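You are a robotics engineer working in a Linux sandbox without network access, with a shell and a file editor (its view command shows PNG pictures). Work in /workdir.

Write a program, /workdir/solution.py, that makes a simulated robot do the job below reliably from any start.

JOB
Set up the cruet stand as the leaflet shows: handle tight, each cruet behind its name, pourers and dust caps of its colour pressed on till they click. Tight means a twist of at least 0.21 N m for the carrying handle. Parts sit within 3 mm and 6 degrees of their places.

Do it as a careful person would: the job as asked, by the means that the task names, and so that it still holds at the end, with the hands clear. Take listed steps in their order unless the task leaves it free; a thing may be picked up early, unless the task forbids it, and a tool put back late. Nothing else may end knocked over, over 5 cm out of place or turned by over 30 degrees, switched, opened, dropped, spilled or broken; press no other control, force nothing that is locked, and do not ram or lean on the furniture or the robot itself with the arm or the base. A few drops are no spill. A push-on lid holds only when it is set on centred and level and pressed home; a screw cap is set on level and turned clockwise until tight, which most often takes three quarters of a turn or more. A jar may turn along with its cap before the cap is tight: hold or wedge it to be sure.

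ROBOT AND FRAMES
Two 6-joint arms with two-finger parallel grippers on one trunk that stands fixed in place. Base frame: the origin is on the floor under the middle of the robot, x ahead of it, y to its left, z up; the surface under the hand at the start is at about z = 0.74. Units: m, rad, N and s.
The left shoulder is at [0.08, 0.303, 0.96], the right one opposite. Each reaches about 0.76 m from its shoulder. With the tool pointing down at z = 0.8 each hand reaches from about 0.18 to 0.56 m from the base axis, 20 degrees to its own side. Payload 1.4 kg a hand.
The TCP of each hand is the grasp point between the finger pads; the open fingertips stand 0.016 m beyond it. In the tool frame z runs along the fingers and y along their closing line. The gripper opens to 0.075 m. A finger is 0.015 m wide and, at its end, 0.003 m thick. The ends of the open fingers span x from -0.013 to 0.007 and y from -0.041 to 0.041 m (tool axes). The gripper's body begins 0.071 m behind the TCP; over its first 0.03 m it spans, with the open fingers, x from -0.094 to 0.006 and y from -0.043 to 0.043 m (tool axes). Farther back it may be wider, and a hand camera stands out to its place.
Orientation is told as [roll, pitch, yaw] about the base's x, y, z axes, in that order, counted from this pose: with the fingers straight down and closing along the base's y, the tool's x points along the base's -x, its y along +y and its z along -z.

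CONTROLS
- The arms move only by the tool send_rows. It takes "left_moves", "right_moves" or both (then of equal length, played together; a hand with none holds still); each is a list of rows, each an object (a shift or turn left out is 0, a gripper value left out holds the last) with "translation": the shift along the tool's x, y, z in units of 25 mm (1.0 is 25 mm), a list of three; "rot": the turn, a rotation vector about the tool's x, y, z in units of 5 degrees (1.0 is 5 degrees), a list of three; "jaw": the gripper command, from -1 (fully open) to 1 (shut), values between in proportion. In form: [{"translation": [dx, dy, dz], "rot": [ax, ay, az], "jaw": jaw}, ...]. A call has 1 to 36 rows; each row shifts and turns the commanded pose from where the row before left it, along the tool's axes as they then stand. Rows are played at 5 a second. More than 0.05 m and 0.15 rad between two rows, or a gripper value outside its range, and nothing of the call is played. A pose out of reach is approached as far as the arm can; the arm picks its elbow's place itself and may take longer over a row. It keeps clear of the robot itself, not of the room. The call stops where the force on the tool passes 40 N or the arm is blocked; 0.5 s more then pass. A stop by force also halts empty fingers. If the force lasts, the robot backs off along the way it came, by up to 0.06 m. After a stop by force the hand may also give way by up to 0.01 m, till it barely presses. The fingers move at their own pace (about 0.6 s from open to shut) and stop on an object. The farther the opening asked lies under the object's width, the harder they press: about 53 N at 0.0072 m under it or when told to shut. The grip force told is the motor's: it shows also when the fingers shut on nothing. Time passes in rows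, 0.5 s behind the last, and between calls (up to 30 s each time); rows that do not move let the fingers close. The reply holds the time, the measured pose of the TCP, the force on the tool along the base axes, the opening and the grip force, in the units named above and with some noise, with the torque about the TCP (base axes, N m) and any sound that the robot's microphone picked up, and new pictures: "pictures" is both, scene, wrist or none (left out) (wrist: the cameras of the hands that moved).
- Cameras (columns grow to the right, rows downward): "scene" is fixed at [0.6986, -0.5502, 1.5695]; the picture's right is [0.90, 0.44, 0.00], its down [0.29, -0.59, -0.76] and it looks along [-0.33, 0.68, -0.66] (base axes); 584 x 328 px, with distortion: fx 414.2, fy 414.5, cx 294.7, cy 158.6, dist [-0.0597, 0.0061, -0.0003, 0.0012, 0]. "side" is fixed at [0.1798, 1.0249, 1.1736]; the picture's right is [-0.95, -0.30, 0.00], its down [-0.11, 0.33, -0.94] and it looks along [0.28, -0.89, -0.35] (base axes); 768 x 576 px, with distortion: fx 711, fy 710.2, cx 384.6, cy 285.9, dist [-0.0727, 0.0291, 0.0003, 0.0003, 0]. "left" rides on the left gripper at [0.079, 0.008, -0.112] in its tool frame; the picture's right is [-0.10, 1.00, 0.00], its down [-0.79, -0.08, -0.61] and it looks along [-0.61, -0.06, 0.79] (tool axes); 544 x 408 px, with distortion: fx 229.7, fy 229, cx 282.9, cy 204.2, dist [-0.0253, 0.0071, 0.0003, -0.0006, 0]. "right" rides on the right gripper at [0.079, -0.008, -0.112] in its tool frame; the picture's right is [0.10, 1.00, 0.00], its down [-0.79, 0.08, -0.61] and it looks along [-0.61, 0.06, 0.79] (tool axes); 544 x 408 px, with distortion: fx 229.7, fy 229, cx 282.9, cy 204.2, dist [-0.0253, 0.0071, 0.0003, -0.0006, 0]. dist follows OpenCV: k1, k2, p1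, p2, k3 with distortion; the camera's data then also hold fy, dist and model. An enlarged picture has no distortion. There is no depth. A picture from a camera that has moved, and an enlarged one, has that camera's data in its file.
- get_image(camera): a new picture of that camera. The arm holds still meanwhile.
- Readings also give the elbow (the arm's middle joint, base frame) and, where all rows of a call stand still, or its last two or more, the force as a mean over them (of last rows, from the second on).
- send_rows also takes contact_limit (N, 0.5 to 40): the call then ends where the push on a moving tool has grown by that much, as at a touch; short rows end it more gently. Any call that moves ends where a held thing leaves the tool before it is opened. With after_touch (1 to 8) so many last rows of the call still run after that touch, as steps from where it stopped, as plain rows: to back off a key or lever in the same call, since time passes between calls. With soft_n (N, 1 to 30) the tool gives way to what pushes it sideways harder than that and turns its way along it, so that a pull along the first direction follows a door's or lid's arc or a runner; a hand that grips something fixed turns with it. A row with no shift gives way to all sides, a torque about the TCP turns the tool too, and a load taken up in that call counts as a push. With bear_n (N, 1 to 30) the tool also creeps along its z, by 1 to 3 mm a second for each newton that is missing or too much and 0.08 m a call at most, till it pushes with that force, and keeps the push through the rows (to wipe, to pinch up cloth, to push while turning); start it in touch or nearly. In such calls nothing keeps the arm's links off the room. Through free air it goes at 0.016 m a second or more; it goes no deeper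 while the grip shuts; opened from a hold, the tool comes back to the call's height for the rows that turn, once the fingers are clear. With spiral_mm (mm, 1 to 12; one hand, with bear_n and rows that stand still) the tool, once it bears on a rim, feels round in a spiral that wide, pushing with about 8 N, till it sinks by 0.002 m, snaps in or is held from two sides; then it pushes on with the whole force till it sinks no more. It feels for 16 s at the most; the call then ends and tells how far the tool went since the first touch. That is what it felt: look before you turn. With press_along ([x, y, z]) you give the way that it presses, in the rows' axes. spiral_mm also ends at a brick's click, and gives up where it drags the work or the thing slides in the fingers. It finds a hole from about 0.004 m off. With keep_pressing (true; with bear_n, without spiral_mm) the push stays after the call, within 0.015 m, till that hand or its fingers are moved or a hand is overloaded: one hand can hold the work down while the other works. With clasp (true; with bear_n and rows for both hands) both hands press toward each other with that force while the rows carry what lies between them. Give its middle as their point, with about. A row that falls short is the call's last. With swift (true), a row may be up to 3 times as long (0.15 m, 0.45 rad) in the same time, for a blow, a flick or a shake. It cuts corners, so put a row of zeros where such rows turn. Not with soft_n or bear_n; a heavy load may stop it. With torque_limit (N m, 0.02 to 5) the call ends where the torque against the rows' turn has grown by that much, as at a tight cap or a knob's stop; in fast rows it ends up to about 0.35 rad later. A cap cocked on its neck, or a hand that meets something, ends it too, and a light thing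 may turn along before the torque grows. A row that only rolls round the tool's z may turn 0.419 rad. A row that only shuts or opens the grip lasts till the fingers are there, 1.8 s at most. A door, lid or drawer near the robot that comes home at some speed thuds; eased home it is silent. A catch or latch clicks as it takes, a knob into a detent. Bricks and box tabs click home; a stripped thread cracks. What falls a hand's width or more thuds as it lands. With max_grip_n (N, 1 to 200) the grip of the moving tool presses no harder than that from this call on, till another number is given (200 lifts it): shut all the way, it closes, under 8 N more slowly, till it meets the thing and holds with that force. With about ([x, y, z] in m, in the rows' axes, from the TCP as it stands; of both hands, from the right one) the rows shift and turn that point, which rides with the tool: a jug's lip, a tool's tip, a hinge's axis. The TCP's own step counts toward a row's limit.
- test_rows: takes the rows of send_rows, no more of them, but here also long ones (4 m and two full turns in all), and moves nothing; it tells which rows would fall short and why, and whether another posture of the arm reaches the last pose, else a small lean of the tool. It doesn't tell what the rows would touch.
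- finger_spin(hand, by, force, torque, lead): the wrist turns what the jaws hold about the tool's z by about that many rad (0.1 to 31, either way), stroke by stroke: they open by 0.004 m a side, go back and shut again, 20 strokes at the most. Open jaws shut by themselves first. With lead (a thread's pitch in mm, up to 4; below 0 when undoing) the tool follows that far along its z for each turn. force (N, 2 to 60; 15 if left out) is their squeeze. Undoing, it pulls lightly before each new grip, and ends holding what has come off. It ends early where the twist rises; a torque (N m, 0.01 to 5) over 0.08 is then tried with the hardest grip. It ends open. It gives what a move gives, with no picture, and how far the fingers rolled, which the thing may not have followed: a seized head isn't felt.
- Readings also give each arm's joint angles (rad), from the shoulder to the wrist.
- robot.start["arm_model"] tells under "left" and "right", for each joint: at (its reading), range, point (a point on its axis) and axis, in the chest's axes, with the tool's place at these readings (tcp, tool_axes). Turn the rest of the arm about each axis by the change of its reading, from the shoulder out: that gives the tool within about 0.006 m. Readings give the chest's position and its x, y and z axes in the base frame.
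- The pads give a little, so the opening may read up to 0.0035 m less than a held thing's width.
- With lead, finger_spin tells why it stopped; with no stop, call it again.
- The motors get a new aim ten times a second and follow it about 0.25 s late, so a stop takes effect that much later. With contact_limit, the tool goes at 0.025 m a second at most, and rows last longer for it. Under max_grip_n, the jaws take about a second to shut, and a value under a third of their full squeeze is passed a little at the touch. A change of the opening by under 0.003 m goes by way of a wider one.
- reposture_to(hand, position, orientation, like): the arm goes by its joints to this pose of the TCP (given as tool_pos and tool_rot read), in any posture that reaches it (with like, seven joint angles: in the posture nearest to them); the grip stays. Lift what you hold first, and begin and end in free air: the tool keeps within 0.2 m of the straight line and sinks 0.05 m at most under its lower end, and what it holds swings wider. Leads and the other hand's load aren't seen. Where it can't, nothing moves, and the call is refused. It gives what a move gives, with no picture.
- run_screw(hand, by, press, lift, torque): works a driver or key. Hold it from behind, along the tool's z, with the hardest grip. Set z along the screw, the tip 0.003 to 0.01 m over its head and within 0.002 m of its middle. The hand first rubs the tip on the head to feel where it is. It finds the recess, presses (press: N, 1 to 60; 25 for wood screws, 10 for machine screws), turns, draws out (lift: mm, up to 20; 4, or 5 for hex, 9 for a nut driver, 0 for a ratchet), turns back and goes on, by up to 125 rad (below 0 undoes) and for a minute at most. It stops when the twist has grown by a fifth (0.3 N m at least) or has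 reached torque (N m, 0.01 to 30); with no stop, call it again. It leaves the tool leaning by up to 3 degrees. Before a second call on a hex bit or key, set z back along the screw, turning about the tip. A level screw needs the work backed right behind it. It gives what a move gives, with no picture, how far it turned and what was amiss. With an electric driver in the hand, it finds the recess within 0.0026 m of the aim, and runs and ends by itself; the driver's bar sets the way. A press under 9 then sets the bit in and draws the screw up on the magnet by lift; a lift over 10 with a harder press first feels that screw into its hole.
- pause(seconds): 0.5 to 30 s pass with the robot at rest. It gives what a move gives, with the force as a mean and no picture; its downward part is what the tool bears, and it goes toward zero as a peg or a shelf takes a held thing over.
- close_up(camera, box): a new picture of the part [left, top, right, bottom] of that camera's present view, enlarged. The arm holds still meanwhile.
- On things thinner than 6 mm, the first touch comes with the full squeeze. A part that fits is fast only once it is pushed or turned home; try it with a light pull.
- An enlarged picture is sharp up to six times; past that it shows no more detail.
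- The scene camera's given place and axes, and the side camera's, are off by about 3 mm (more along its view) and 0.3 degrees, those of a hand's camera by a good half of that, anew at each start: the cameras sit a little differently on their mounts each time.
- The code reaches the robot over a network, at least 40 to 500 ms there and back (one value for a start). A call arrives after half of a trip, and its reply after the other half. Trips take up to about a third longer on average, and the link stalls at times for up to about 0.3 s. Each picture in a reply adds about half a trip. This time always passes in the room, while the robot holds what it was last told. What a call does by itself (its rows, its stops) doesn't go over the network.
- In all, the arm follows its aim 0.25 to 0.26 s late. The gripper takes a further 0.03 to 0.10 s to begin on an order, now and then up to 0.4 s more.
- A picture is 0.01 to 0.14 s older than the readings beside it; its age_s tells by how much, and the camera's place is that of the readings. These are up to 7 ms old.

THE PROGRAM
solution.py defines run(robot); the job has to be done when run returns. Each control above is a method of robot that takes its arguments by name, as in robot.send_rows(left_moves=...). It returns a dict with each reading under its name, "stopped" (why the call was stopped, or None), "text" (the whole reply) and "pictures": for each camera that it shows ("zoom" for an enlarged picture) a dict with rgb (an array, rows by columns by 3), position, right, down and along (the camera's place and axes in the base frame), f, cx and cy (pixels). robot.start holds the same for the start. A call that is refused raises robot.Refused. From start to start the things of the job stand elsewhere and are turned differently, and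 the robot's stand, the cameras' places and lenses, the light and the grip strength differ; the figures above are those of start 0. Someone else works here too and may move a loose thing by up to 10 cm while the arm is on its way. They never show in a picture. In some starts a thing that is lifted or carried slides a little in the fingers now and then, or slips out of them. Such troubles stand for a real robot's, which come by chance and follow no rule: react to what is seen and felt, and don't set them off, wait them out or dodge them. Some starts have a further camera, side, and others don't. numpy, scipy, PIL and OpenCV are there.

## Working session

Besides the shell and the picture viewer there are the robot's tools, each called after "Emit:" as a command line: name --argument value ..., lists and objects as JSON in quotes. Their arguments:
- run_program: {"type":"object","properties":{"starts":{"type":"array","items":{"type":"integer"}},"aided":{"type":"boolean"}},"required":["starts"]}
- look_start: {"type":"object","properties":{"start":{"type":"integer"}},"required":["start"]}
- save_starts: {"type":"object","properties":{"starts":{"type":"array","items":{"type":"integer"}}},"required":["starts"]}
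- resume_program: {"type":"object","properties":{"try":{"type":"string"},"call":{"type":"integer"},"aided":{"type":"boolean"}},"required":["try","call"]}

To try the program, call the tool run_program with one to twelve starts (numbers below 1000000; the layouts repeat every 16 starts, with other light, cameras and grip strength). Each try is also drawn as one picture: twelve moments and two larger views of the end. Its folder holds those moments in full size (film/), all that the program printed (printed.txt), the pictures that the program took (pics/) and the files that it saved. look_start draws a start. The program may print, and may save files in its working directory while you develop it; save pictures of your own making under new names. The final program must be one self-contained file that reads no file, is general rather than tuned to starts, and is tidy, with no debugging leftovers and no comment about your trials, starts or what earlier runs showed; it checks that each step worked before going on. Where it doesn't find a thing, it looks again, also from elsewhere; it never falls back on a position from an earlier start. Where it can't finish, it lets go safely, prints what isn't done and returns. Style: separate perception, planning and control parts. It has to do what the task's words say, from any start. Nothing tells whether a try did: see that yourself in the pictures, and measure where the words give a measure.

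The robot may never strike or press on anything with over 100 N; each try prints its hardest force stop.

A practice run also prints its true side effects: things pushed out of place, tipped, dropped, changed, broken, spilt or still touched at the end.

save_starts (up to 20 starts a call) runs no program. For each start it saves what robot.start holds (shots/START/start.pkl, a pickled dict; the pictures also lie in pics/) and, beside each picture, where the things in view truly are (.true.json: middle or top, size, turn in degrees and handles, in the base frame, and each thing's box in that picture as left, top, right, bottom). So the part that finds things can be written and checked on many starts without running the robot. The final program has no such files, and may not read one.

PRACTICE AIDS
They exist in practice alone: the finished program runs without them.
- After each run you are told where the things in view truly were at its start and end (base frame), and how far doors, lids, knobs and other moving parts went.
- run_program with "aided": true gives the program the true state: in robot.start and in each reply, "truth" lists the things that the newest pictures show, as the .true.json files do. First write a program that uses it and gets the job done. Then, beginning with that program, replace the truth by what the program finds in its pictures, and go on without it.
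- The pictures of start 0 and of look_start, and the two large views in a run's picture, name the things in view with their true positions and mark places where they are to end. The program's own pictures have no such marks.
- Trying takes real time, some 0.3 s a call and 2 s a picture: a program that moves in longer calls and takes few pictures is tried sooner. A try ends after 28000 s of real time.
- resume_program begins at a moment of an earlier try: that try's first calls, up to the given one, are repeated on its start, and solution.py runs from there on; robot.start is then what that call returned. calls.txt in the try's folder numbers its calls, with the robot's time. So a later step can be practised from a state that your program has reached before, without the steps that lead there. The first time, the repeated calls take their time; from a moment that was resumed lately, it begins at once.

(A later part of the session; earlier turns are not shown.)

```bash
cd /workdir; sed -e 's/  */ /g' runs/009_start6/dbg.txt | grep -v " fit " | cut -c1-260 | sed -n 1,140p
```

```text
[14] ===== guard left tilt 0.00
[21] SETBACK the guard is not where it was {'name': 'walnut guard', 'centre': [0.344, 0.315, 0.746], 'size': [0.154, 0.058, 0.012], 'yaw': -85.0, 'tilt': 0, 'foot_top_z': [0.74, 0.752]} {'name': 'walnut guard', 'centre': [0.275, 0.263, 0.746], 'size': [0.154, 
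[22] ===== guard left tilt 0.15
[45] before h 27.6 [ 0.38 0.15 0. -6.97 -7.44 2.35] [-1.1, 1.5, -0.7] TRUE (array([-0.05, -0.95, 27. ]), 0, -84.0)
[46] entered h 19.5 [ 0.86 -0.06 0. -14.63 -22.12 -2.32] [-0.9, -0.2, 0.4] TRUE (array([-0.05, -0.95, 19. ]), 1, -84.0)
[47] down h 10.4 [-1.35 0.86 0. -2.11 0.71 -2.82] [0.5, -1.5, 7.9] TRUE (array([ 1.95, -1.95, 11. ]), 0, -84.0)
[48] bed h 10.9 [-1.43 0.92 0. -1.63 1.52 -3.26] [0.1, -1.2, 2.2] TRUE (array([ 1.95, -1.95, 11. ]), 0, -84.0)
[49] bed h 10.1 [ 0.12 -0.18 0. -5.81 -3.28 -6.83] [-1.2, 1.2, -0.1] TRUE (array([-0.05, 0.05, 9. ]), 0, -84.0)
[50] bed h 8.7 [ 0.98 -0.68 0. -8.48 -8.02 -5.44] [-0.8, 0.9, 0.4] TRUE (array([-1.05, -0.95, 8. ]), 1, -84.0)
[51] bed h 5.1 [ 1.43 -0.77 0. -10.57 -13.64 -5.4 ] [-1.6, 1.2, 0.6] TRUE (array([-1.05, 0.05, 5. ]), 1, -84.0)
[52] bed h 3.1 [ 1.99 0.28 0. -2.76 -16.37 -2.09] [-1.9, 1.1, 0.4] TRUE (array([-1.05, 0.05, 3. ]), 1, -84.0)
[57] released guard [-0.4 -0.25 0.5 ] lean 0.1 TRUE (array([-1.05, 0.05, -0. ]), 0, -84.0)
[57] ===== handle left tilt 0.60
[83] before h 10.4 [0.15 0.29 0. 2.21 1.93 1.86] [0.8, -0.1, -0.3] TRUE (array([-1.05, 0.05, 9. ]), 0, -14.0)
[84] entered h 1.6 [ 0.62 -0.54 0. -11.05 -15.07 1.35] [-2.9, 2.6, -2.4] TRUE (array([ 0.95, -0.95, 1. ]), 1, -14.0)
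[85] down h 0.8 [ 0.44 -0.58 0. -3.36 -3.3 1.09] [3.4, -3.6, 3.0] TRUE (array([-0.05, 0.05, 0. ]), 0, -14.0)
[86] bed h 0.5 [ 0.5 -0.64 0. -3.59 -3.6 1.24] [-2.8, 2.0, -0.3] TRUE (array([-0.05, 0.05, 0. ]), 0, -14.0)
[87] seen h 0.3 [ 0.16 0.18 -0. -1.34 -1.94 2.53] [-2.8, 2.0, -0.3] TRUE (array([-0.05, 0.05, 0. ]), 0, -14.0)
[88] turn 23 h 0.6 [ 2.88 0.55 9.42 9.5 -22.21 -8.02] [ 0.16 -0.04 -3.38 -0.02 0.01 -0.1 ] | handle [0.416, 0.119, 0.887] -37.0 t0 base [0.407, 0.118] -84.0 guard -84.0 M [-0.06, 0.21, 0.05] F [2.0, -0.9, 3.8] w 0.0286 
[89] turn 47 h 0.7 [ 5.16 -0.78 8.6 20.49 -18.53 -10.14] [ 0.05 0.12 -2.94 -0.05 0.02 -0.12] | handle [0.416, 0.119, 0.887] -60.0 t0 base [0.407, 0.118] -84.0 guard -84.0 M [-0.03, -0.04, 0.03] F [2.3, -2.4, 2.1] w 0.0286 
[90] turn 70 h 0.7 [ 4.73 -2.01 11.69 21.04 -9.54 -8.46] [ 0.13 0.11 -3.1 -0.04 0.01 -0.09] | handle [0.416, 0.119, 0.887] -83.0 t0 base [0.407, 0.118] -84.0 guard -84.0 M [-0.18, -0.31, 0.12] F [-0.5, -0.9, 1.1] w 0.0286 
[91] turn 93 h 0.4 [ 4.26 18.14 -2.19 34.78 -2.27 -7.28] [-0.11 0.25 -2.46 -0.02 0.01 -0.07] | handle [0.416, 0.119, 0.887] -106.0 t0 base [0.407, 0.118] -84.0 guard -84.0 M [0.01, 0.02, 0.08] F [-2.2, 0.9, 0.8] w 0.0286 
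[92] turn 117 h 0.2 [ 3.21 20.33 -4.83 30.01 4.3 -6.36] [-0.11 0.24 -2.42 -0.01 0.01 -0.07] | handle [0.416, 0.119, 0.887] -130.0 t0 base [0.407, 0.118] -84.0 guard -84.0 M [0.02, -0.12, 0.11] F [-3.4, -1.5, 1.8] w 0.0286 
[93] turn 140 h 0.0 [ 4.13 18.78 -3.35 17.08 8.01 -1.9 ] [ 0.02 0.11 -2.68 -0.02 0. -0. ] | handle [0.416, 0.119, 0.886] -154.0 t0 base [0.407, 0.118] -84.0 guard -84.0 M [0.04, -0.18, 0.06] F [-6.4, -0.4, 0.4] w 0.0286 
[95] seen [ 0.31 0.36 -0.34]
[96] opened [-1.36 -7.73 -0.5 -5.67 -0.97 9.48] | handle [0.416, 0.119, 0.886] -154.0 t0 base [0.407, 0.118] -84.0 guard -84.0 M [-0.03, 0.05, 0.02] F [0.4, 0.6, -0.5] w 0.0416 
[98] closed | handle [0.416, 0.119, 0.886] -154.0 t0 base [0.407, 0.118] -84.0 guard -84.0 M [-0.01, 0.0, 0.0] F [-1.6, 1.1, 0.4] w 0.0286 
[99] turn 163 h -0.3 [ 1.27 -2.82 11.58 6.62 -16.85 -5.62] [ 0.18 -0.03 -3.24 0. -0.02 -0.09] | handle [0.416, 0.119, 0.886] -177.0 t0 base [0.407, 0.118] -84.0 guard -84.0 M [-0.1, 0.08, 0.09] F [1.7, -2.3, 4.2] w 0.0286 
[100] turn 187 h -0.2 [ 5.76 -5.89 18.7 6.02 -12.96 -7.44] [ 0.69 0.07 -4.14 -0.05 -0.02 -0.12] | handle [0.416, 0.119, 0.886] 159.0 t0 base [0.407, 0.118] -84.0 guard -84.0 M [-0.05, 0.07, 0.08] F [0.9, -0.9, 0.8] w 0.0286 
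[101] turn 210 h -0.4 [ 6.66 -6.88 19.45 7.98 -7.88 -6.42] [ 0.65 -0.01 -4.03 -0.06 -0.02 -0.09] | handle [0.416, 0.119, 0.886] 136.0 t0 base [0.407, 0.118] -84.0 guard -84.0 M [-0.03, -0.02, 0.13] F [1.7, -0.5, 3.2] w 0.0286 
[102] turn 233 h -1.0 [ 6.37 18.27 -1.03 26.75 -2.79 -10.51] [ 0.19 0.26 -2.78 -0.04 0.01 -0.12] | handle [0.416, 0.119, 0.886] 113.0 t0 base [0.407, 0.118] -84.0 guard -84.0 M [-0.19, -0.38, 0.08] F [-5.0, 1.3, 0.5] w 0.0286 
[103] turn 257 h -0.7 [ 3.98 22.24 -3.78 19.01 5.91 -3.45] [ 0.23 0. -3.04 -0.01 0. -0.02] | handle [0.416, 0.119, 0.886] 89.0 t0 base [0.407, 0.118] -84.0 guard -84.0 M [0.01, -0.11, 0.09] F [-4.1, -0.4, 1.9] w 0.0286 
[104] turn 280 h -0.6 [ 3.43 21.99 -5.55 7.96 7.21 -0.73] [ 0.23 -0.12 -3. -0. 0. 0.01] | handle [0.416, 0.119, 0.886] 66.0 t0 base [0.407, 0.118] -84.0 guard -84.0 M [-0.01, -0.12, 0.06] F [-3.1, -0.3, 0.3] w 0.0286 
[106] seen [ 0.11 -0.01 -0.58]
[107] opened [ 0.56 -5.83 -5.38 0.67 -2.75 6.87] | handle [0.416, 0.119, 0.886] 65.0 t0 base [0.407, 0.118] -84.0 guard -84.0 M [0.06, 0.0, -0.01] F [-0.4, -0.3, -0.8] w 0.0426 
[110] closed | handle [0.416, 0.119, 0.886] 66.0 t0 base [0.407, 0.118] -84.0 guard -84.0 M [0.01, -0.11, -0.01] F [-2.1, 2.7, -0.1] w 0.0286 
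[111] turn 303 h -0.6 [ 2.33 -4.23 13.72 2.29 -23.31 -16.51] [ 0.39 0.04 -3.65 -0.03 -0.01 -0.23] | handle [0.416, 0.119, 0.886] 43.0 t0 base [0.407, 0.118] -84.0 guard -84.0 M [-0.14, 0.08, 0.04] F [2.4, -1.0, 2.4] w 0.0286 
[112] turn 327 h -0.7 [ 2.82 -5.72 17.06 8.19 -9.9 -7.95] [ 0.49 0.05 -3.77 -0.01 -0.04 -0.09] | handle [0.416, 0.119, 0.886] 20.0 t0 base [0.407, 0.118] -84.0 guard -84.0 M [-0.01, -0.02, 0.05] F [1.4, -2.7, 2.5] w 0.0286 
[113] turn 350 h -0.8 [ 4.67 -4.4 15.93 9.75 -8.26 -9.77] [ 0.52 0. -3.74 -0.04 -0.02 -0.1 ] | handle [0.416, 0.119, 0.886] -4.0 t0 base [0.407, 0.118] -84.0 guard -84.0 M [0.04, 0.12, 0.03] F [2.8, -2.3, 2.3] w 0.0286 
[114] turn 373 h -1.0 [ 4.5 13.96 5.48 19.97 1.05 -1.74] [ 0.36 -0.1 -3.54 -0.03 -0.02 0.01] | handle [0.416, 0.119, 0.886] -27.0 t0 base [0.407, 0.118] -84.0 guard -84.0 M [-0.16, -0.19, 0.09] F [-3.9, 0.8, 1.5] w 0.0286 
[115] turn 397 h -1.3 [ 5.41 13.11 6.75 9.6 2.55 -0.76] [ 0.4 -0.26 -3.74 -0.05 -0.02 0.04] | handle [0.416, 0.119, 0.886] -50.0 t0 base [0.407, 0.118] -84.0 guard -84.0 M [-0.21, -0.37, 0.08] F [-6.4, 1.5, 0.7] w 0.0286 
[116] turn 420 h -1.2 [ 5.92 17.39 0.63 5.11 3.16 -6.13] [ 0.26 -0.08 -3.25 -0.06 0. -0.03] | handle [0.416, 0.119, 0.885] -74.0 t0 base [0.407, 0.118] -84.0 guard -84.0 M [-0.1, -0.25, 0.1] F [-7.1, 2.3, 0.6] w 0.0286 
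[118] seen [ 0.03 0.16 -0.94]
[119] opened [ -0.5 -0.33 -12.15 2.26 -4.54 5.33] | handle [0.416, 0.119, 0.885] -74.0 t0 base [0.407, 0.118] -84.0 guard -84.0 M [0.04, -0.04, -0.01] F [-1.3, 0.1, -0.5] w 0.0426 
[122] closed | handle [0.416, 0.119, 0.885] -74.0 t0 base [0.407, 0.118] -84.0 guard -84.0 M [0.06, -0.01, 0.0] F [1.1, -0.6, 1.2] w 0.0286 
[123] turn 443 h -1.4 [ -0.51 -3.65 12.64 9.8 -17.95 -3.95] [-0.23 -0.16 -2.42 0.02 -0.02 -0.01] | handle [0.416, 0.119, 0.885] -97.0 t0 base [0.407, 0.118] -84.0 guard -84.0 M [0.01, -0.06, 0.02] F [-1.3, 0.3, 1.4] w 0.0286 
[124] turn 467 h -1.4 [ 3.33 -3.57 15.79 15.15 -13.24 -4.22] [ 0.02 0.01 -2.93 -0.01 -0. -0.02] | handle [0.416, 0.119, 0.885] -120.0 t0 base [0.407, 0.118] -84.0 guard -84.0 M [0.04, -0.24, 0.06] F [-0.1, -1.5, 3.0] w 0.0286 
[125] turn 490 h -1.7 [ 4.35 -3.56 15.54 18.26 -9.84 -10.07] [ 0.03 0.14 -2.81 -0.03 0.01 -0.09] | handle [0.416, 0.119, 0.885] -143.0 t0 base [0.407, 0.118] -84.0 guard -84.0 M [-0.19, -0.32, 0.1] F [0.2, -1.1, 2.9] w 0.0286 
[126] turn 513 h -1.8 [ 4.03 17.51 2.7 27.21 -1.52 -6.7 ] [-0.01 0.16 -2.57 -0.01 0.01 -0.04] | handle [0.416, 0.119, 0.885] -167.0 t0 base [0.407, 0.118] -84.0 guard -84.0 M [0.16, 0.24, 0.09] F [-2.3, 0.3, 1.3] w 0.0286 
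[127] turn 537 h -1.8 [ 3.79 19.44 0.28 21.94 2.22 -9.84] [ 0.01 0.2 -2.49 -0.01 0.02 -0.09] | handle [0.416, 0.119, 0.885] 170.0 t0 base [0.407, 0.118] -84.0 guard -84.0 M [-0.04, -0.2, 0.08] F [-5.6, 0.0, 2.1] w 0.0286 
[128] turn 560 h -1.9 [ 4.32 22.58 -6. 16.93 5.36 -12.84] [-0.01 0.34 -1.93 -0.02 0.03 -0.14] | handle [0.416, 0.119, 0.885] 147.0 t0 base [0.407, 0.118] -84.0 guard -84.0 M [-0.18, 0.03, 0.05] F [-3.8, -0.2, 1.3] w 0.0286 
[130] seen [-0.15 -0.23 -1.21]
[131] opened [ 0.49 -8.02 -1.5 -0.18 -1.8 4.59] | handle [0.416, 0.119, 0.885] 146.0 t0 base [0.407, 0.118] -84.0 guard -84.0 M [0.01, -0.01, -0.03] F [1.3, 0.1, -0.4] w 0.0416 
[133] closed | handle [0.416, 0.119, 0.885] 147.0 t0 base [0.407, 0.118] -84.0 guard -84.0 M [-0.2, -0.28, -0.11] F [-3.4, 4.1, 0.4] w 0.0286 
[134] turn 583 h -1.1 [ 4.85 -6.29 20.18 -3.12 -23.44 -24.98] [ 0.6 0.16 -3.84 -0.05 0. -0.31] | handle [0.416, 0.119, 0.885] 124.0 t0 base [0.407, 0.118] -84.0 guard -84.0 M [-0.32, -0.17, 0.1] F [1.1, -1.8, 3.1] w 0.0286 
[135] turn 607 h -1.2 [ 4.65 -3.97 18.24 9.22 -12.3 -10.03] [ 0.34 0.07 -3.38 -0.02 -0.01 -0.09] | handle [0.416, 0.119, 0.885] 100.0 t0 base [0.407, 0.118] -84.0 guard -84.0 M [-0.03, -0.24, 0.09] F [2.3, -1.4, 2.2] w 0.0286 
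[136] turn 630 h -1.3 [ 3.64 -2.32 16.43 13.36 -2.36 -2.78] [ 0.21 -0.04 -3.17 0. -0.02 0.02] | handle [0.416, 0.119, 0.885] 77.0 t0 base [0.407, 0.118] -84.0 guard -84.0 M [-0.06, -0.27, 0.1] F [-0.6, -1.7, 4.2] w 0.0286 
[137] turn 653 h -2.0 [ 4.22 18.6 1.7 23.99 -1.1 -8.21] [ 0.07 0.1 -2.62 -0. 0. -0.05] | handle [0.416, 0.119, 0.885] 54.0 t0 base [0.407, 0.118] -84.0 guard -84.0 M [-0.05, -0.2, 0.05] F [-4.1, 0.2, 1.5] w 0.0286 
[138] turn 677 h -2.0 [ 2.74 22.31 -1.68 17.66 4.58 -4.58] [ 0.1 -0.06 -2.73 0.02 0. -0.01] | handle [0.416, 0.119, 0.885] 30.0 t0 base [0.407, 0.118] -84.0 guard -84.0 M [0.04, 0.0, 0.04] F [-3.8, 0.2, 1.6] w 0.0286 
[139] turn 700 h -2.1 [ 3.54 28.69 -12.63 18.65 3.28 -17.39] [-0.05 0.32 -1.62 -0. 0.04 -0.21] | handle [0.416, 0.119, 0.885] 8.0 t0 base [0.407, 0.118] -84.0 guard -84.0 M [-0.02, 0.07, 0.03] F [-3.4, 0.1, 1.0] w 0.0286 
[141] seen [-0.07 0.38 -1.31]
[142] opened [ 1.32 -5.64 0.17 -3.86 -2.45 0.01] | handle [0.416, 0.119, 0.885] 8.0 t0 base [0.407, 0.118] -84.0 guard -84.0 M [0.01, -0.01, -0.02] F [-0.5, -0.1, 1.0] w 0.0416 
[145] closed | handle [0.416, 0.119, 0.885] 8.0 t0 base [0.407, 0.118] -84.0 guard -84.0 M [-0.06, -0.07, 0.03] F [-0.8, 0.1, 0.6] w 0.0289 
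[146] turn 723 h -1.6 [ -0.52 -4.24 16.44 0.46 -19.26 -16.35] [ 0.28 -0.03 -3.31 -0. -0.02 -0.2 ] | handle [0.416, 0.119, 0.884] -15.0 t0 base [0.407, 0.118] -84.0 guard -84.0 M [-0.16, -0.01, 0.07] F [2.8, -0.8, 2.6] w 0.0289 
[147] turn 747 h -1.7 [ 1.59 -5.3 20.15 6.08 -10.5 -6.41] [ 0.4 -0.03 -3.65 -0.01 -0.03 -0.07] | handle [0.416, 0.119, 0.884] -39.0 t0 base [0.407, 0.118] -84.0 guard -84.0 M [-0.05, -0.28, 0.06] F [1.2, -1.7, 2.1] w 0.0289 
[148] turn 770 h -2.1 [ 2.8 -3.54 16.79 11.82 -4.61 -4.06] [ 0.24 -0.01 -3.23 -0.02 -0.01 -0.03] | handle [0.416, 0.119, 0.884] -62.0 t0 base [0.407, 0.118] -84.0 guard -84.0 M [0.03, -0.12, 0.12] F [1.0, -0.9, 3.4] w 0.0289 
[149] turn 793 h -2.3 [ 3.05 17.81 3.93 19.76 -2.12 -8.31] [ 0.21 0.01 -3.09 -0.03 -0. -0.07] | handle [0.416, 0.119, 0.884] -85.0 t0 base [0.407, 0.118] -84.0 guard -84.0 M [0.02, -0.37, 0.06] F [-5.3, 0.7, 1.0] w 0.0289 
[150] turn 817 h -2.2 [ 1.59 17.91 5.25 7.02 5.97 3.89] [ 0.33 -0.41 -3.65 -0. -0.02 0.1 ] | handle [0.416, 0.119, 0.884] -109.0 t0 base [0.407, 0.118] -84.0 guard -84.0 M [-0.14, -0.33, 0.06] F [-3.8, 1.0, 2.3] w 0.0289 
[151] turn 840 h -2.4 [ 2.32 20.47 -1.1 2.75 5.31 1.71] [ 0.19 -0.22 -3.01 -0.01 -0. 0.07] | handle [0.416, 0.119, 0.884] -132.0 t0 base [0.407, 0.118] -84.0 guard -84.0 M [-0.02, -0.27, 0.06] F [-4.0, 0.8, 1.0] w 0.0289 
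[153] seen [ 0.06 0.38 -1.67]
[154] opened [-3.44 -4.95 -1.04 -6.7 0.48 10.03] | handle [0.416, 0.119, 0.884] -133.0 t0 base [0.407, 0.118] -84.0 guard -84.0 M [-0.02, -0.03, 0.03] F [-0.7, 0.4, -0.9] w 0.0419 
[157] closed | handle [0.416, 0.119, 0.884] -133.0 t0 base [0.407, 0.118] -84.0 guard -84.0 M [-0.19, -0.26, -0.03] F [0.1, 0.8, 1.0] w 0.0286 
[158] turn 863 h -2.0 [ -1.01 -5.91 18.26 1.66 -19.62 -12.23] [ 0.1 -0.08 -3.09 0. -0.02 -0.14] | handle [0.416, 0.119, 0.884] -156.0 t0 base [0.407, 0.118] -84.0 guard -84.0 M [-0.41, -0.35, 0.06] F [1.5, -1.0, 2.9] w 0.0286 
[159] turn 887 h -1.9 [ 4.05 -5.83 20.83 4.99 -18.9 -19.27] [ 0.49 0.13 -3.61 -0.05 0.01 -0.22] | handle [0.416, 0.119, 0.884] -178.0 t0 base [0.407, 0.118] -84.0 guard -84.0 M [-0.16, -0.27, 0.09] F [-0.3, -1.5, 2.6] w 0.0286 
[160] turn 910 h -2.1 [ 1.07 -3.59 17.59 12.23 -2.17 -1.93] [ 0.14 -0.05 -3.07 0.01 -0.02 0.02] | handle [0.416, 0.119, 0.884] 157.0 t0 base [0.407, 0.118] -84.0 guard -84.0 M [0.05, -0.09, 0.09] F [1.5, -1.6, 2.8] w 0.0286 
[161] turn 933 h -2.6 [ 4.15 15.85 4.71 23.42 -6.68 -16.14] [-0.03 0.32 -2.38 -0.04 0.02 -0.17] | handle [0.416, 0.119, 0.884] 135.0 t0 base [0.407, 0.118] -84.0 guard -84.0 M [-0.1, -0.08, 0.08] F [-4.9, 2.1, 1.9] w 0.0286 
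[162] turn 957 h -2.4 [ 0.2 20.33 -0.45 19.76 10.76 -6.78] [-0.03 0.23 -2.44 0.04 0.01 -0.04] | handle [0.416, 0.119, 0.884] 111.0 t0 base [0.407, 0.118] -84.0 guard -84.0 M [-0.22, -0.36, 0.09] F [-5.7, 0.9, 1.1] w 0.0286 
[163] turn 980 h -2.9 [ 1.64 16.02 3. 2.88 9.81 0.46] [ 0.13 -0.06 -2.76 0.01 -0. 0.05] | handle [0.416, 0.119, 0.884] 87.0 t0 base [0.407, 0.118] -84.0 guard -84.0 M [-0.17, -0.24, 0.07] F [-5.3, 0.5, 0.3] w 0.0286 
[165] seen [-0.07 0.13 -2.5 ]
[166] opened [-3.71 -6.08 0.98 -9.6 -0.77 9.94] | handle [0.416, 0.119, 0.884] 87.0 t0 base [0.407, 0.118] -84.0 guard -84.0 M [0.02, 0.03, -0.02] F [0.6, -1.0, -0.3] w 0.0424 
[169] closed | handle [0.416, 0.119, 0.884] 87.0 t0 base [0.407, 0.118] -84.0 guard -84.0 M [-0.12, -0.09, 0.01] F [-1.8, 1.8, 0.2] w 0.0289 
[170] turn 1003 h -2.5 [ -0.91 -4.56 17.28 1.94 -17.61 -13.35] [ 0.26 0.02 -3.29 -0.01 -0.01 -0.18] | handle [0.416, 0.119, 0.883] 64.0 t0 base [0.407, 0.118] -84.0 guard -84.0 M [-0.16, 0.09, 0.05] F [2.5, -1.5, 2.0] w 0.0289 
[171] turn 1027 h -2.8 [ 1.81 -4.06 15.85 13.04 -10.59 -6.35] [ 0.13 0.12 -2.95 -0.02 0. -0.08] | handle [0.416, 0.119, 0.883] 40.0 t0 base [0.407, 0.118] -84.0 guard -84.0 M [-0.1, -0.23, 0.05] F [0.8, -1.3, 2.3] w 0.0289 
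[172] turn 1050 h -2.9 [ 2.57 -3.44 17.02 13.6 -4.72 -4.61] [ 0.22 0.08 -3.14 -0.03 0. -0.05] | handle [0.416, 0.119, 0.883] 17.0 t0 base [0.407, 0.118] -84.0 guard -84.0 M [0.03, -0.25, 0.09] F [-2.4, -1.4, 1.2] w 0.0289 
[173] turn 1073 h -3.1 [ 1.72 10.32 12.86 13.83 2.2 -4.01] [ 0.34 -0.08 -3.55 -0.03 -0.02 -0.02] | handle [0.416, 0.119, 0.883] -6.0 t0 base [0.407, 0.118] -84.0 guard -84.0 M [-0.13, -0.32, 0.11] F [-5.8, 1.6, 0.7] w 0.0289 
[174] turn 1097 h -3.2 [ 1.8 14.66 7.3 8.61 7.15 0.3 ] [ 0.25 -0.13 -3.28 -0.02 -0.01 0.03] | handle [0.416, 0.119, 0.883] -30.0 t0 base [0.407, 0.118] -84.0 guard -84.0 M [-0.01, -0.3, 0.02] F [-5.5, 1.0, 3.6] w 0.0289 
[175] turn 1120 h -3.2 [ 3.28 20.6 -1.54 4.26 5.46 -1.67] [ 0.16 0.04 -2.55 -0.03 0.02 -0.01] | handle [0.416, 0.119, 0.883] -53.0 t0 base [0.407, 0.118] -84.0 guard -84.0 M [-0.09, -0.17, 0.0] F [-4.1, -0.7, 0.7] w 0.0289 
[177] seen [-0.05 0.12 -3.05]
[178] opened [ -1.88 -10.4 4.78 -8.76 0.53 4.54] | handle [0.416, 0.119, 0.883] -53.0 t0 base [0.407, 0.118] -84.0 guard -84.0 M [-0.03, 0.02, -0.06] F [0.1, 0.4, -0.5] w 0.0419 
[180] closed | handle [0.416, 0.119, 0.883] -53.0 t0 base [0.407, 0.118] -84.0 guard -84.0 M [-0.19, -0.3, -0.03] F [-4.3, 3.0, 0.3] w 0.0286 
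[181] turn 1143 h -2.9 [ -0.77 -4.42 18.19 1.09 -18.86 -13.23] [ 0.38 0.01 -3.53 -0.01 -0.02 -0.22] | handle [0.416, 0.119, 0.883] -76.0 t0 base [0.407, 0.118] -84.0 guard -84.0 M [-0.12, 0.08, 0.05] F [2.4, -1.3, 2.8] w 0.0286 
[182] turn 1167 h -3.2 [ 4. -6.39 21.52 7.1 -14.75 -11.49] [ 0.59 0.15 -3.82 -0.06 -0.01 -0.18] | handle [0.416, 0.119, 0.883] -99.0 t0 base [0.407, 0.118] -84.0 guard -84.0 M [-0.05, -0.31, 0.1] F [0.1, -1.6, 2.8] w 0.0286 
[183] turn 1190 h -3.6 [ 6.24 -3.74 19.18 10.45 -11.64 -9.5 ] [ 0.51 0.12 -3.57 -0.09 0.01 -0.16] | handle [0.416, 0.119, 0.883] -123.0 t0 base [0.407, 0.118] -84.0 guard -84.0 M [-0.18, -0.3, 0.07] F [-1.1, 0.5, 2.3] w 0.0286 
[184] turn 1213 h -3.5 [ 4.32 17.42 8.13 15.58 0.6 4.76] [ 0.43 -0.2 -3.6 -0.05 -0.01 0.03] | handle [0.416, 0.119, 0.883] -147.0 t0 base [0.407, 0.118] -84.0 guard -84.0 M [0.08, -0.34, 0.07] F [-3.1, -0.5, 2.1] w 0.0286 
[185] turn 1237 h -3.7 [ 5.6 23.15 -1.38 17.92 0.51 -3.81] [ 0.14 0.18 -2.55 -0.07 0.03 -0.08] | handle [0.416, 0.119, 0.883] -170.0 t0 base [0.407, 0.118] -84.0 guard -84.0 M [-0.06, -0.33, 0.04] F [-4.8, -0.6, 1.5] w 0.0286 
[186] turn 1260 h -3.5 [ 2.02 19.15 3.77 -0.06 7.08 3.63] [ 0.29 -0.29 -3.47 -0.02 -0.01 0.07] | handle [0.416, 0.119, 0.883] 167.0 t0 base [0.407, 0.118] -84.0 guard -84.0 M [0.08, -0.28, 0.0] F [-4.5, -0.7, 1.7] w 0.0286 
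[188] seen [ 0.13 0.32 -3.35]
[189] opened [-2.2 -1.87 -5.05 0.49 -1.3 7.57] | handle [0.416, 0.119, 0.883] 167.0 t0 base [0.407, 0.118] -84.0 guard -84.0 M [0.01, -0.01, -0.04] F [-0.6, -0.5, -0.1] w 0.0424 
[191] closed | handle [0.416, 0.119, 0.883] 167.0 t0 base [0.407, 0.118] -84.0 guard -84.0 M [-0.15, 0.03, -0.05] F [-2.1, 4.1, -0.3] w 0.0286 
[192] turn 1283 h -3.4 [ -3.32 -3.62 16.45 5.09 -13.94 -3.33] [ 0.01 -0.15 -2.92 0.04 -0.04 -0.06] | handle [0.416, 0.119, 0.882] 144.0 t0 base [0.407, 0.118] -84.0 guard -84.0 M [-0.03, 0.07, 0.04] F [2.0, -3.1, 3.0] w 0.0286 
[193] turn 1307 h -3.6 [ 2.71 -6.09 21.62 6.35 -11.37 -6.72] [ 0.48 0.05 -3.67 -0.03 -0.02 -0.1 ] | handle [0.416, 0.119, 0.882] 120.0 t0 base [0.407, 0.118] -84.0 guard -84.0 M [0.04, -0.17, 0.09] F [1.0, -2.2, 1.0] w 0.0286 
[194] turn 1330 h -3.5 [ 3.17 -4.67 22.18 7.04 -0.72 3. ] [ 0.52 -0.13 -3.85 -0.02 -0.02 0.03] | handle [0.416, 0.119, 0.882] 96.0 t0 base [0.407, 0.118] -84.0 guard -84.0 M [0.15, -0.04, 0.07] F [0.7, -3.0, 1.5] w 0.0286 
[195] turn 1353 h -3.8 [ 2.73 14. 10.34 15.18 2.42 1.83] [ 0.32 -0.15 -3.41 -0.02 -0.02 0.03] | handle [0.416, 0.119, 0.882] 73.0 t0 base [0.407, 0.118] -84.0 guard -84.0 M [-0.03, -0.33, 0.11] F [-5.0, -0.4, 1.3] w 0.0286 
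[196] turn 1377 h -4.1 [ 3.88 21.01 0.65 14.05 4.34 1.88] [ 0.15 0.01 -2.65 -0.03 0.01 0.02] | handle [0.416, 0.119, 0.882] 50.0 t0 base [0.407, 0.118] -84.0 guard -84.0 M [0.09, -0.16, 0.03] F [-4.2, -0.3, 0.8] w 0.0286 
[197] turn 1400 h -3.8 [ 1.9 16.73 7.23 -3.35 8.43 4.64] [ 0.31 -0.34 -3.62 -0.01 -0.01 0.1 ] | handle [0.417, 0.119, 0.882] 27.0 t0 base [0.407, 0.118] -84.0 guard -84.0 M [0.01, -0.25, 0.09] F [-2.1, -0.5, 1.0] w 0.0286 
[199] seen [-0. -0.04 -4.03]
[200] opened [-2.41 -5.16 0.1 -6.11 -1.87 10.44] | handle [0.416, 0.119, 0.882] 26.0 t0 base [0.407, 0.118] -84.0 guard -84.0 M [-0.04, -0.06, -0.06] F [-1.5, 0.7, -1.0] w 0.0416 
[204] closed | handle [0.416, 0.119, 0.882] 26.0 t0 base [0.407, 0.118] -84.0 guard -84.0 M [0.07, 0.23, 0.0] F [2.3, -2.2, 1.0] w 0.0286 
[205] turn 1423 h -4.4 [ 0.28 -5.75 22.83 -0.86 -16.24 -13.06] [ 0.35 0.12 -3.41 -0.02 -0.01 -0.16] | handle [0.416, 0.119, 0.882] 4.0 t0 base [0.407, 0.118] -84.0 guard -84.0 M [-0.05, -0.17, 0.1] F [0.8, -1.1, 3.2] w 0.0286 
[206] turn 1447 h -4.7 [ 0.81 -0.99 17.37 12.29 -9.06 -4.54] [ 0.07 0.09 -2.79 -0.01 0. -0.03] | handle [0.416, 0.119, 0.882] -20.0 t0 base [0.407, 0.118] -84.0 guard -84.0 M [0.18, 0.16, 0.12] F [1.9, -2.9, 3.2] w 0.0286 
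[207] STOP the left arm was stopped: stopped in row 5 (left hand): the torque grew by the amount asked; the commanded pose is now the measured one time_s: 365.4 ; left_tool_pos: [0.4107, 0.1187, 0.9342] ; left_tool_rot: [-0.051, -0.579, -0.192] ; left_force: [
[207] turn 1470 h -4.7 [0. 0. 0. 0. 0. 0.] [-0.06 0.07 -0.61 0.02 0.02 0.04] | handle [0.416, 0.119, 0.882] -31.0 t0 base [0.407, 0.118] -84.0 guard -84.0 M [0.0, -0.15, -0.04] F [-1.2, 1.1, 0.5] w 0.0286 
[208] still [-0.26 0.18 -0.21 0.06 0.14 0.22] | handle [0.416, 0.119, 0.882] -31.0 t0 base [0.407, 0.118] -84.0 guard -84.0 M [0.03, -0.13, 0.03] F [-1.0, 0.6, -0.7] w 0.0286 
[209] open [-0.26 0.18 -0.21 0.06 0.14 0.22] | handle [0.416, 0.119, 0.882] -31.0 t0 base [0.407, 0.118] -84.0 guard -84.0 M [0.03, -0.01, -0.02] F [-0.6, 0.2, 0.2] w 0.0426 
[210] repostured [-0.91 0.13 -0.57 0.53 0.49 0.77] | handle [0.416, 0.119, 0.882] -31.0 t0 base [0.407, 0.118] -84.0 guard -84.0 M [0.01, -0.02, 0.01] F [-0.4, -0.1, 0.1] w 0.0426 
[213] seen [-1.31 -0.15 -5.05]
[214] opened [-0.07 -2.76 -2.05 -6.01 1.96 4.11] | handle [0.416, 0.119, 0.882] -31.0 t0 base [0.407, 0.118] -84.0 guard -84.0 M [0.03, -0.03, 0.0] F [-0.1, -0.3, 0.5] w 0.0426 
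[219] closed | handle [0.416, 0.119, 0.882] -31.0 t0 base [0.407, 0.118] -84.0 guard -84.0 M [0.2, 0.17, 0.02] F [2.5, -2.6, 0.7] w 0.0286 
[220] fine 2 1.9 [ 6.96 5.31 5.86 3.17 -13.77 -8.6 ] [ 0.12 0.18 -2.52 -0.02 0.04 -0.04] | handle [0.414, 0.118, 0.882] -33.0 t0 base [0.405, 0.117] -85.0 guard -86.0 M [0.57, 0.25, 0.05] F [0.9, -1.6, 2.1] w 0.0286 
[221] fine 4 3.4 [ 5.65 0.06 13.62 -6.35 -13.03 -22.16] [ 0.5 0.27 -3.29 -0.03 0.01 -0.24] | handle [0.414, 0.118, 0.882] -34.0 t0 base [0.405, 0.117] -86.0 guard -86.0 M [0.24, 0.2, 0.27] F [1.5, -3.1, 4.3] w 0.0286 
[222] fine 6 5.3 [ 7.7 -1.17 16.3 -10.16 -12.58 -25.53] [ 0.76 0.39 -3.75 -0.06 0.02 -0.29] | handle [0.413, 0.117, 0.882] -36.0 t0 base [0.404, 0.117] -86.0 guard -86.0 M [0.44, 0.12, 0.31] F [1.0, -5.5, 3.7] w 0.0286 
[223] fine 8 7.0 [ 9.96 -1.61 17.22 -13.05 -13.48 -34.37] [ 1.03 0.54 -4.08 -0.09 0.04 -0.41] | handle [0.413, 0.117, 0.882] -37.0 t0 base [0.404, 0.117] -86.0 guard -87.0 M [0.27, 0.22, 0.37] F [2.4, -3.5, 3.6] w 0.0286 
[224] fine 10 9.0 [ 10.08 0.86 14.39 -13.68 -10.59 -35.16] [ 1.11 0.57 -3.92 -0.08 0.05 -0.41] | handle [0.412, 0.117, 0.882] -39.0 t0 base [0.403, 0.117] -87.0 guard -87.0 M [0.28, 0.04, 0.37] F [1.5, -4.3, 3.8] w 0.0286 
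[225] fine 12 10.7 [ 10.35 -0.57 16.72 -18.3 -9.77 -41.17] [ 1.36 0.64 -4.24 -0.09 0.04 -0.5 ] | handle [0.411, 0.117, 0.882] -41.0 t0 base [0.402, 0.117] -88.0 guard -88.0 M [0.19, -0.18, 0.36] F [-2.3, -2.0, 1.6] w 0.0286 
[226] fine 14 12.6 [ 8.31 -1.15 20.38 -22.83 -4.82 -42.02] [ 1.56 0.64 -4.63 -0.06 0.01 -0.51] | handle [0.411, 0.117, 0.882] -42.0 t0 base [0.402, 0.117] -88.0 guard -88.0 M [0.23, -0.01, 0.46] F [-0.3, -3.5, 3.5] w 0.0286 
[227] fine 16 14.1 [ 9.97 -4.07 24.71 -28.86 -7.22 -53.26] [ 1.92 0.75 -5.25 -0.1 0.02 -0.67] | handle [0.411, 0.117, 0.882] -44.0 t0 base [0.402, 0.117] -88.0 guard -88.0 M [0.08, 0.1, 0.51] F [-1.2, -3.6, 3.1] w 0.0286 
[228] fine 18 16.1 [ 11.11 -4.14 25.08 -29.86 -10.32 -54.57] [ 2.03 0.77 -5.39 -0.11 0.02 -0.69] | handle [0.41, 0.117, 0.882] -46.0 t0 base [0.401, 0.117] -89.0 guard -89.0 M [0.14, 0.03, 0.57] F [-0.2, -3.8, 2.8] w 0.0286 
[229] fine 20 18.0 [ 10.42 -4.13 26.52 -33.53 -8.3 -56.64] [ 2.21 0.77 -5.62 -0.1 0.01 -0.71] | handle [0.41, 0.118, 0.882] -47.0 t0 base [0.401, 0.118] -90.0 guard -90.0 M [0.04, -0.06, 0.56] F [-0.6, -3.0, 4.2] w 0.0286 
[230] fine 22 20.2 [ 9.16 3.28 16.21 -25.96 -3.8 -50.87] [ 1.9 0.71 -4.6 -0.06 0.02 -0.6 ] | handle [0.409, 0.118, 0.882] -49.0 t0 base [0.4, 0.118] -91.0 guard -91.0 M [0.15, -0.1, 0.62] F [-2.4, -2.5, 2.8] w 0.0286 
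[231] fine 24 21.9 [ 10.86 2.78 17.09 -28.97 -8. -57.27] [ 2.11 0.75 -4.87 -0.09 0.03 -0.69] | handle [0.408, 0.118, 0.882] -51.0 t0 base [0.399, 0.118] -92.0 guard -92.0 M [0.03, -0.05, 0.57] F [-0.7, -4.1, 4.7] w 0.0286 
[232] fine 26 23.8 [ 11.5 2.45 18.65 -32.8 -10.11 -60.31] [ 2.31 0.75 -5.2 -0.11 0.04 -0.73] | handle [0.408, 0.119, 0.882] -52.0 t0 base [0.399, 0.119] -93.0 guard -93.0 M [0.12, 0.04, 0.62] F [0.0, -3.7, 4.2] w 0.0286 
[233] fine 28 26.2 [ 8.54 8.77 10.84 -26.76 -4.25 -49.7 ] [ 1.96 0.6 -4.36 -0.05 0.02 -0.57] | handle [0.407, 0.12, 0.882] -55.0 t0 base [0.398, 0.12] -95.0 guard -95.0 M [0.14, -0.07, 0.58] F [-1.9, -3.3, 4.8] w 0.0286 
[234] fine 30 28.1 [ 7.77 6.5 15.63 -34.66 -4.34 -52.32] [ 2.27 0.53 -4.98 -0.05 0. -0.61] | handle [0.407, 0.12, 0.882] -56.0 t0 base [0.397, 0.121] -96.0 guard -96.0 M [0.05, -0.06, 0.55] F [-1.7, -3.1, 4.1] w 0.0286 
[235] fine 32 29.6 [ 5.83 2.98 21.15 -42.43 -5.49 -58.26] [ 2.54 0.46 -5.57 -0.04 -0.02 -0.69] | handle [0.407, 0.121, 0.882] -58.0 t0 base [0.398, 0.122] -97.0 guard -98.0 M [0.18, -0.05, 0.6] F [0.0, -4.6, 4.4] w 0.0286 
[240] released handle [-2.18 -9.4 -5.07] lean 0.1 TRUE (array([-0.03, 0.11, -5. ]), 0, -58.0)
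[240] ===== green cruet left tilt 0.60
[264] before h 69.8 [-0.03 -0.43 0. -2.11 3.91 7.62] [-1.1, -1.3, -0.7] TRUE (array([-5.76, 0.46, 69. ]), 1, -95.0)
[265] entered h 66.9 [ 0.38 -0.24 0. -5.14 -16.84 9.48] [-4.4, 0.4, -0.8] TRUE (array([-5.76, -0.54, 66. ]), 2, -95.0)
[266] swayed h 67.1 [ 0.36 -0.28 0. -5.3 -16.48 9.03] [-0.7, 0.3, 1.6] TRUE (array([-5.76, -0.54, 66. ]), 2, -95.0)
[267] swayed h 65.3 [ -4.68 -3.14 0. -15.98 -0.57 19.65] [-2.6, -0.7, -1.7] TRUE (array([ 0.24, 0.46, 63. ]), 1, -96.0)
```

```bash
cd /workdir && cat build.sh && wc -l src/*.py tools/*.py && cat src/a_geometry.py src/b_arm.py
```

```text
#!/bin/bash
# build.sh EXP : development build ; build.sh final : the clean program
cd /workdir
if [ "$1" = final ]; then cat src/0_head.py src/[a-z]_*.py > solution.py; else cat src/[a-z]_*.py src/dev.py src/$1.py > solution.py; fi
python -m py_compile solution.py
    94 src/a_geometry.py
    60 src/b_arm.py
   181 src/c_shapes.py
   138 src/d_parts.py
    61 src/dev.py
   156 src/e_view.py
    18 src/exp4.py
    62 src/exp5.py
   219 src/f_belief.py
   306 src/g_plan.py
   149 src/h_hand.py
    83 src/i_world.py
   138 src/k_job.py
    13 tools/a.py
   100 tools/cal.py
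    32 tools/cal2.py
    34 tools/cal3.py
    14 tools/cmp.py
    17 tools/common.py
    21 tools/dims.py
     7 tools/ed.py
    25 tools/err.py
    33 tools/err2.py
    32 tools/err3.py
    26 tools/fing.py
    54 tools/fit0.py
    12 tools/fl.py
    21 tools/kin0.py
    12 tools/l2.py
    15 tools/l3.py
    13 tools/lib.py
    14 tools/look5.py
     6 tools/look5b.py
    21 tools/pal.py
    24 tools/planoff.py
    18 tools/stiff.py
  2229 total
from functools import lru_cache
from itertools import product

import cv2
import numpy as np
from scipy.sparse.csgraph import dijkstra
from scipy.spatial import ConvexHull
from scipy.spatial.transform import Rotation

MM = 0.001
DEG = np.pi / 180
UP = np.array([0.0, 0.0, 1.0])


# ======================================================================================
# Geometry: poses are 4 x 4 matrices in the robot's base frame
# ======================================================================================

def rot_x(a):
    c, s = np.cos(a), np.sin(a)
    return np.array([[1, 0, 0], [0, c, -s], [0, s, c]])


def rot_y(a):
    c, s = np.cos(a), np.sin(a)
    return np.array([[c, 0, s], [0, 1, 0], [-s, 0, c]])


def rot_z(a):
    c, s = np.cos(a), np.sin(a)
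    return np.array([[c, -s, 0], [s, c, 0], [0, 0, 1]])


def rot_of(vector):
    return cv2.Rodrigues(np.array(vector, float))[0]


def vector_of(rotation):
    return Rotation.from_matrix(rotation).as_rotvec()


def pose_of(position=(0, 0, 0), rotation=np.eye(3)):
    pose = np.eye(4)
    pose[:3, :3], pose[:3, 3] = rotation, position
    return pose


def inverse(pose):
    return pose_of(-pose[:3, :3].T @ pose[:3, 3], pose[:3, :3].T)


def carry(pose, points):
    return np.asarray(points) @ pose[:3, :3].T + pose[:3, 3]


def shifted(pose, shift):
    return pose_of(pose[:3, 3] + shift, pose[:3, :3])


def raised(pose, height):
    return shifted(pose, UP * height)


def nudged(pose, step):
    """The pose shifted by step[:3] and turned by step[3:] about its own origin."""
    return pose_of(pose[:3, 3] + step[:3], rot_of(step[3:]) @ pose[:3, :3])


def step_between(start, end):
    return np.r_[end[:3, 3] - start[:3, 3], vector_of(end[:3, :3] @ start[:3, :3].T)]


def spin(angle):
    return pose_of(rotation=rot_z(angle))


def unit(vector):
    return vector / max(norm(vector), 1e-12)


def yaw_of(pose):
    return np.arctan2(pose[1, 0], pose[0, 0])


def lean_of(pose):
    return np.arccos(np.clip(pose[2, 2], -1, 1))


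def wrap(angle, period=2 * np.pi):
    return (angle + period / 2) % period - period / 2


def norm(vectors):
    return np.linalg.norm(vectors, axis=-1)


# ======================================================================================
# Arm kinematics, in the frame of the arm's root; both arms share these angles:
# azimuth, shoulder, elbow, wrist pitch, wrist yaw, roll
# ======================================================================================

TOOL_DOWN = np.diag([-1.0, 1.0, -1.0])
SHOULDER_OUT, UPPER_ARM, FOREARM, WRIST_DROP = 0.02, 0.264, np.array([0.245, 0, 0.06]), 0.074
WRIST_TO_TCP = np.array([0.044, 0, 0.1663])
JOINT_LOW = np.array([-1.9, -1.0, 0.45, -1.536, -1.45, -2.059])
JOINT_HIGH = np.array([1.9, 2.0, 2.8, 1.536, 1.45, 2.059])


def tool_rotation(azimuth, tilt):
    """Fingers tilted from straight down toward the azimuth, closing level and across it."""
    return rot_z(azimuth) @ rot_y(-tilt) @ TOOL_DOWN


def arm_chain(q):
    """The tool's pose, and a point on and the direction of each joint's axis."""
    plane = rot_z(q[0])
    shoulder = plane[:, 0] * SHOULDER_OUT
    elbow = shoulder + plane @ rot_y(q[1])[:, 2] * UPPER_ARM
    forearm_end = elbow + plane @ rot_y(q[1] + q[2] - np.pi / 2) @ FOREARM
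    link = plane @ rot_y(q[1] + q[2] + q[3] - np.pi)
    wrist = forearm_end - link[:, 2] * WRIST_DROP
    rotation = link @ rot_x(q[4]) @ rot_z(q[5]) @ TOOL_DOWN
    points = np.array([np.zeros(3), shoulder, elbow, forearm_end, wrist, wrist])
    axes = np.array([UP, plane[:, 1], plane[:, 1], plane[:, 1], link[:, 0], -rotation[:, 2]])
    return pose_of(wrist + rotation @ WRIST_TO_TCP, rotation), points, axes


def arm_jacobian(q, point):
    """Velocity of a point that rides with the tool, and the tool's turn, for each joint (6 x 6)."""
    _, points, axes = arm_chain(q)
    return np.c_[np.cross(axes, point - points), axes].T


def arm_angles(poses):
    """Joint angles (elbow up) for tool poses; out of reach, the elbow's falls below its range."""
    x, y, z = np.moveaxis(poses[..., :3, 3] - poses[..., :3, :3] @ WRIST_TO_TCP, -1, 0)
    azimuth = np.arctan2(y, x)
    c, s = np.cos(azimuth)[..., None], np.sin(azimuth)[..., None]
    row_x, row_y, row_z = np.moveaxis(poses[..., :3, :3] @ TOOL_DOWN, -2, 0)
    ahead, aside = c * row_x + s * row_y, c * row_y - s * row_x
    pitch = np.arctan2(ahead[..., 2], row_z[..., 2])
    out = np.hypot(x, y) - SHOULDER_OUT + WRIST_DROP * np.sin(pitch)
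    up = z + WRIST_DROP * np.cos(pitch)
    forearm = norm(FOREARM)
    cosine = (out ** 2 + up ** 2 - UPPER_ARM ** 2 - forearm ** 2) / (2 * UPPER_ARM * forearm)
    bend = np.arccos(np.clip(cosine, -1, 1))
    shoulder = np.arctan2(out, up) - np.arctan2(forearm * np.sin(bend), UPPER_ARM + forearm * np.cos(bend))
    elbow = bend + np.arctan2(FOREARM[2], FOREARM[0])
    return np.stack([azimuth, shoulder, elbow, pitch + np.pi - shoulder - elbow,
                     -np.arcsin(np.clip(aside[..., 2], -1, 1)), np.arctan2(aside[..., 0], aside[..., 1])], axis=-1)


def joint_margin(q):
    return np.minimum(q - JOINT_LOW, JOINT_HIGH - q).min(axis=-1)
```

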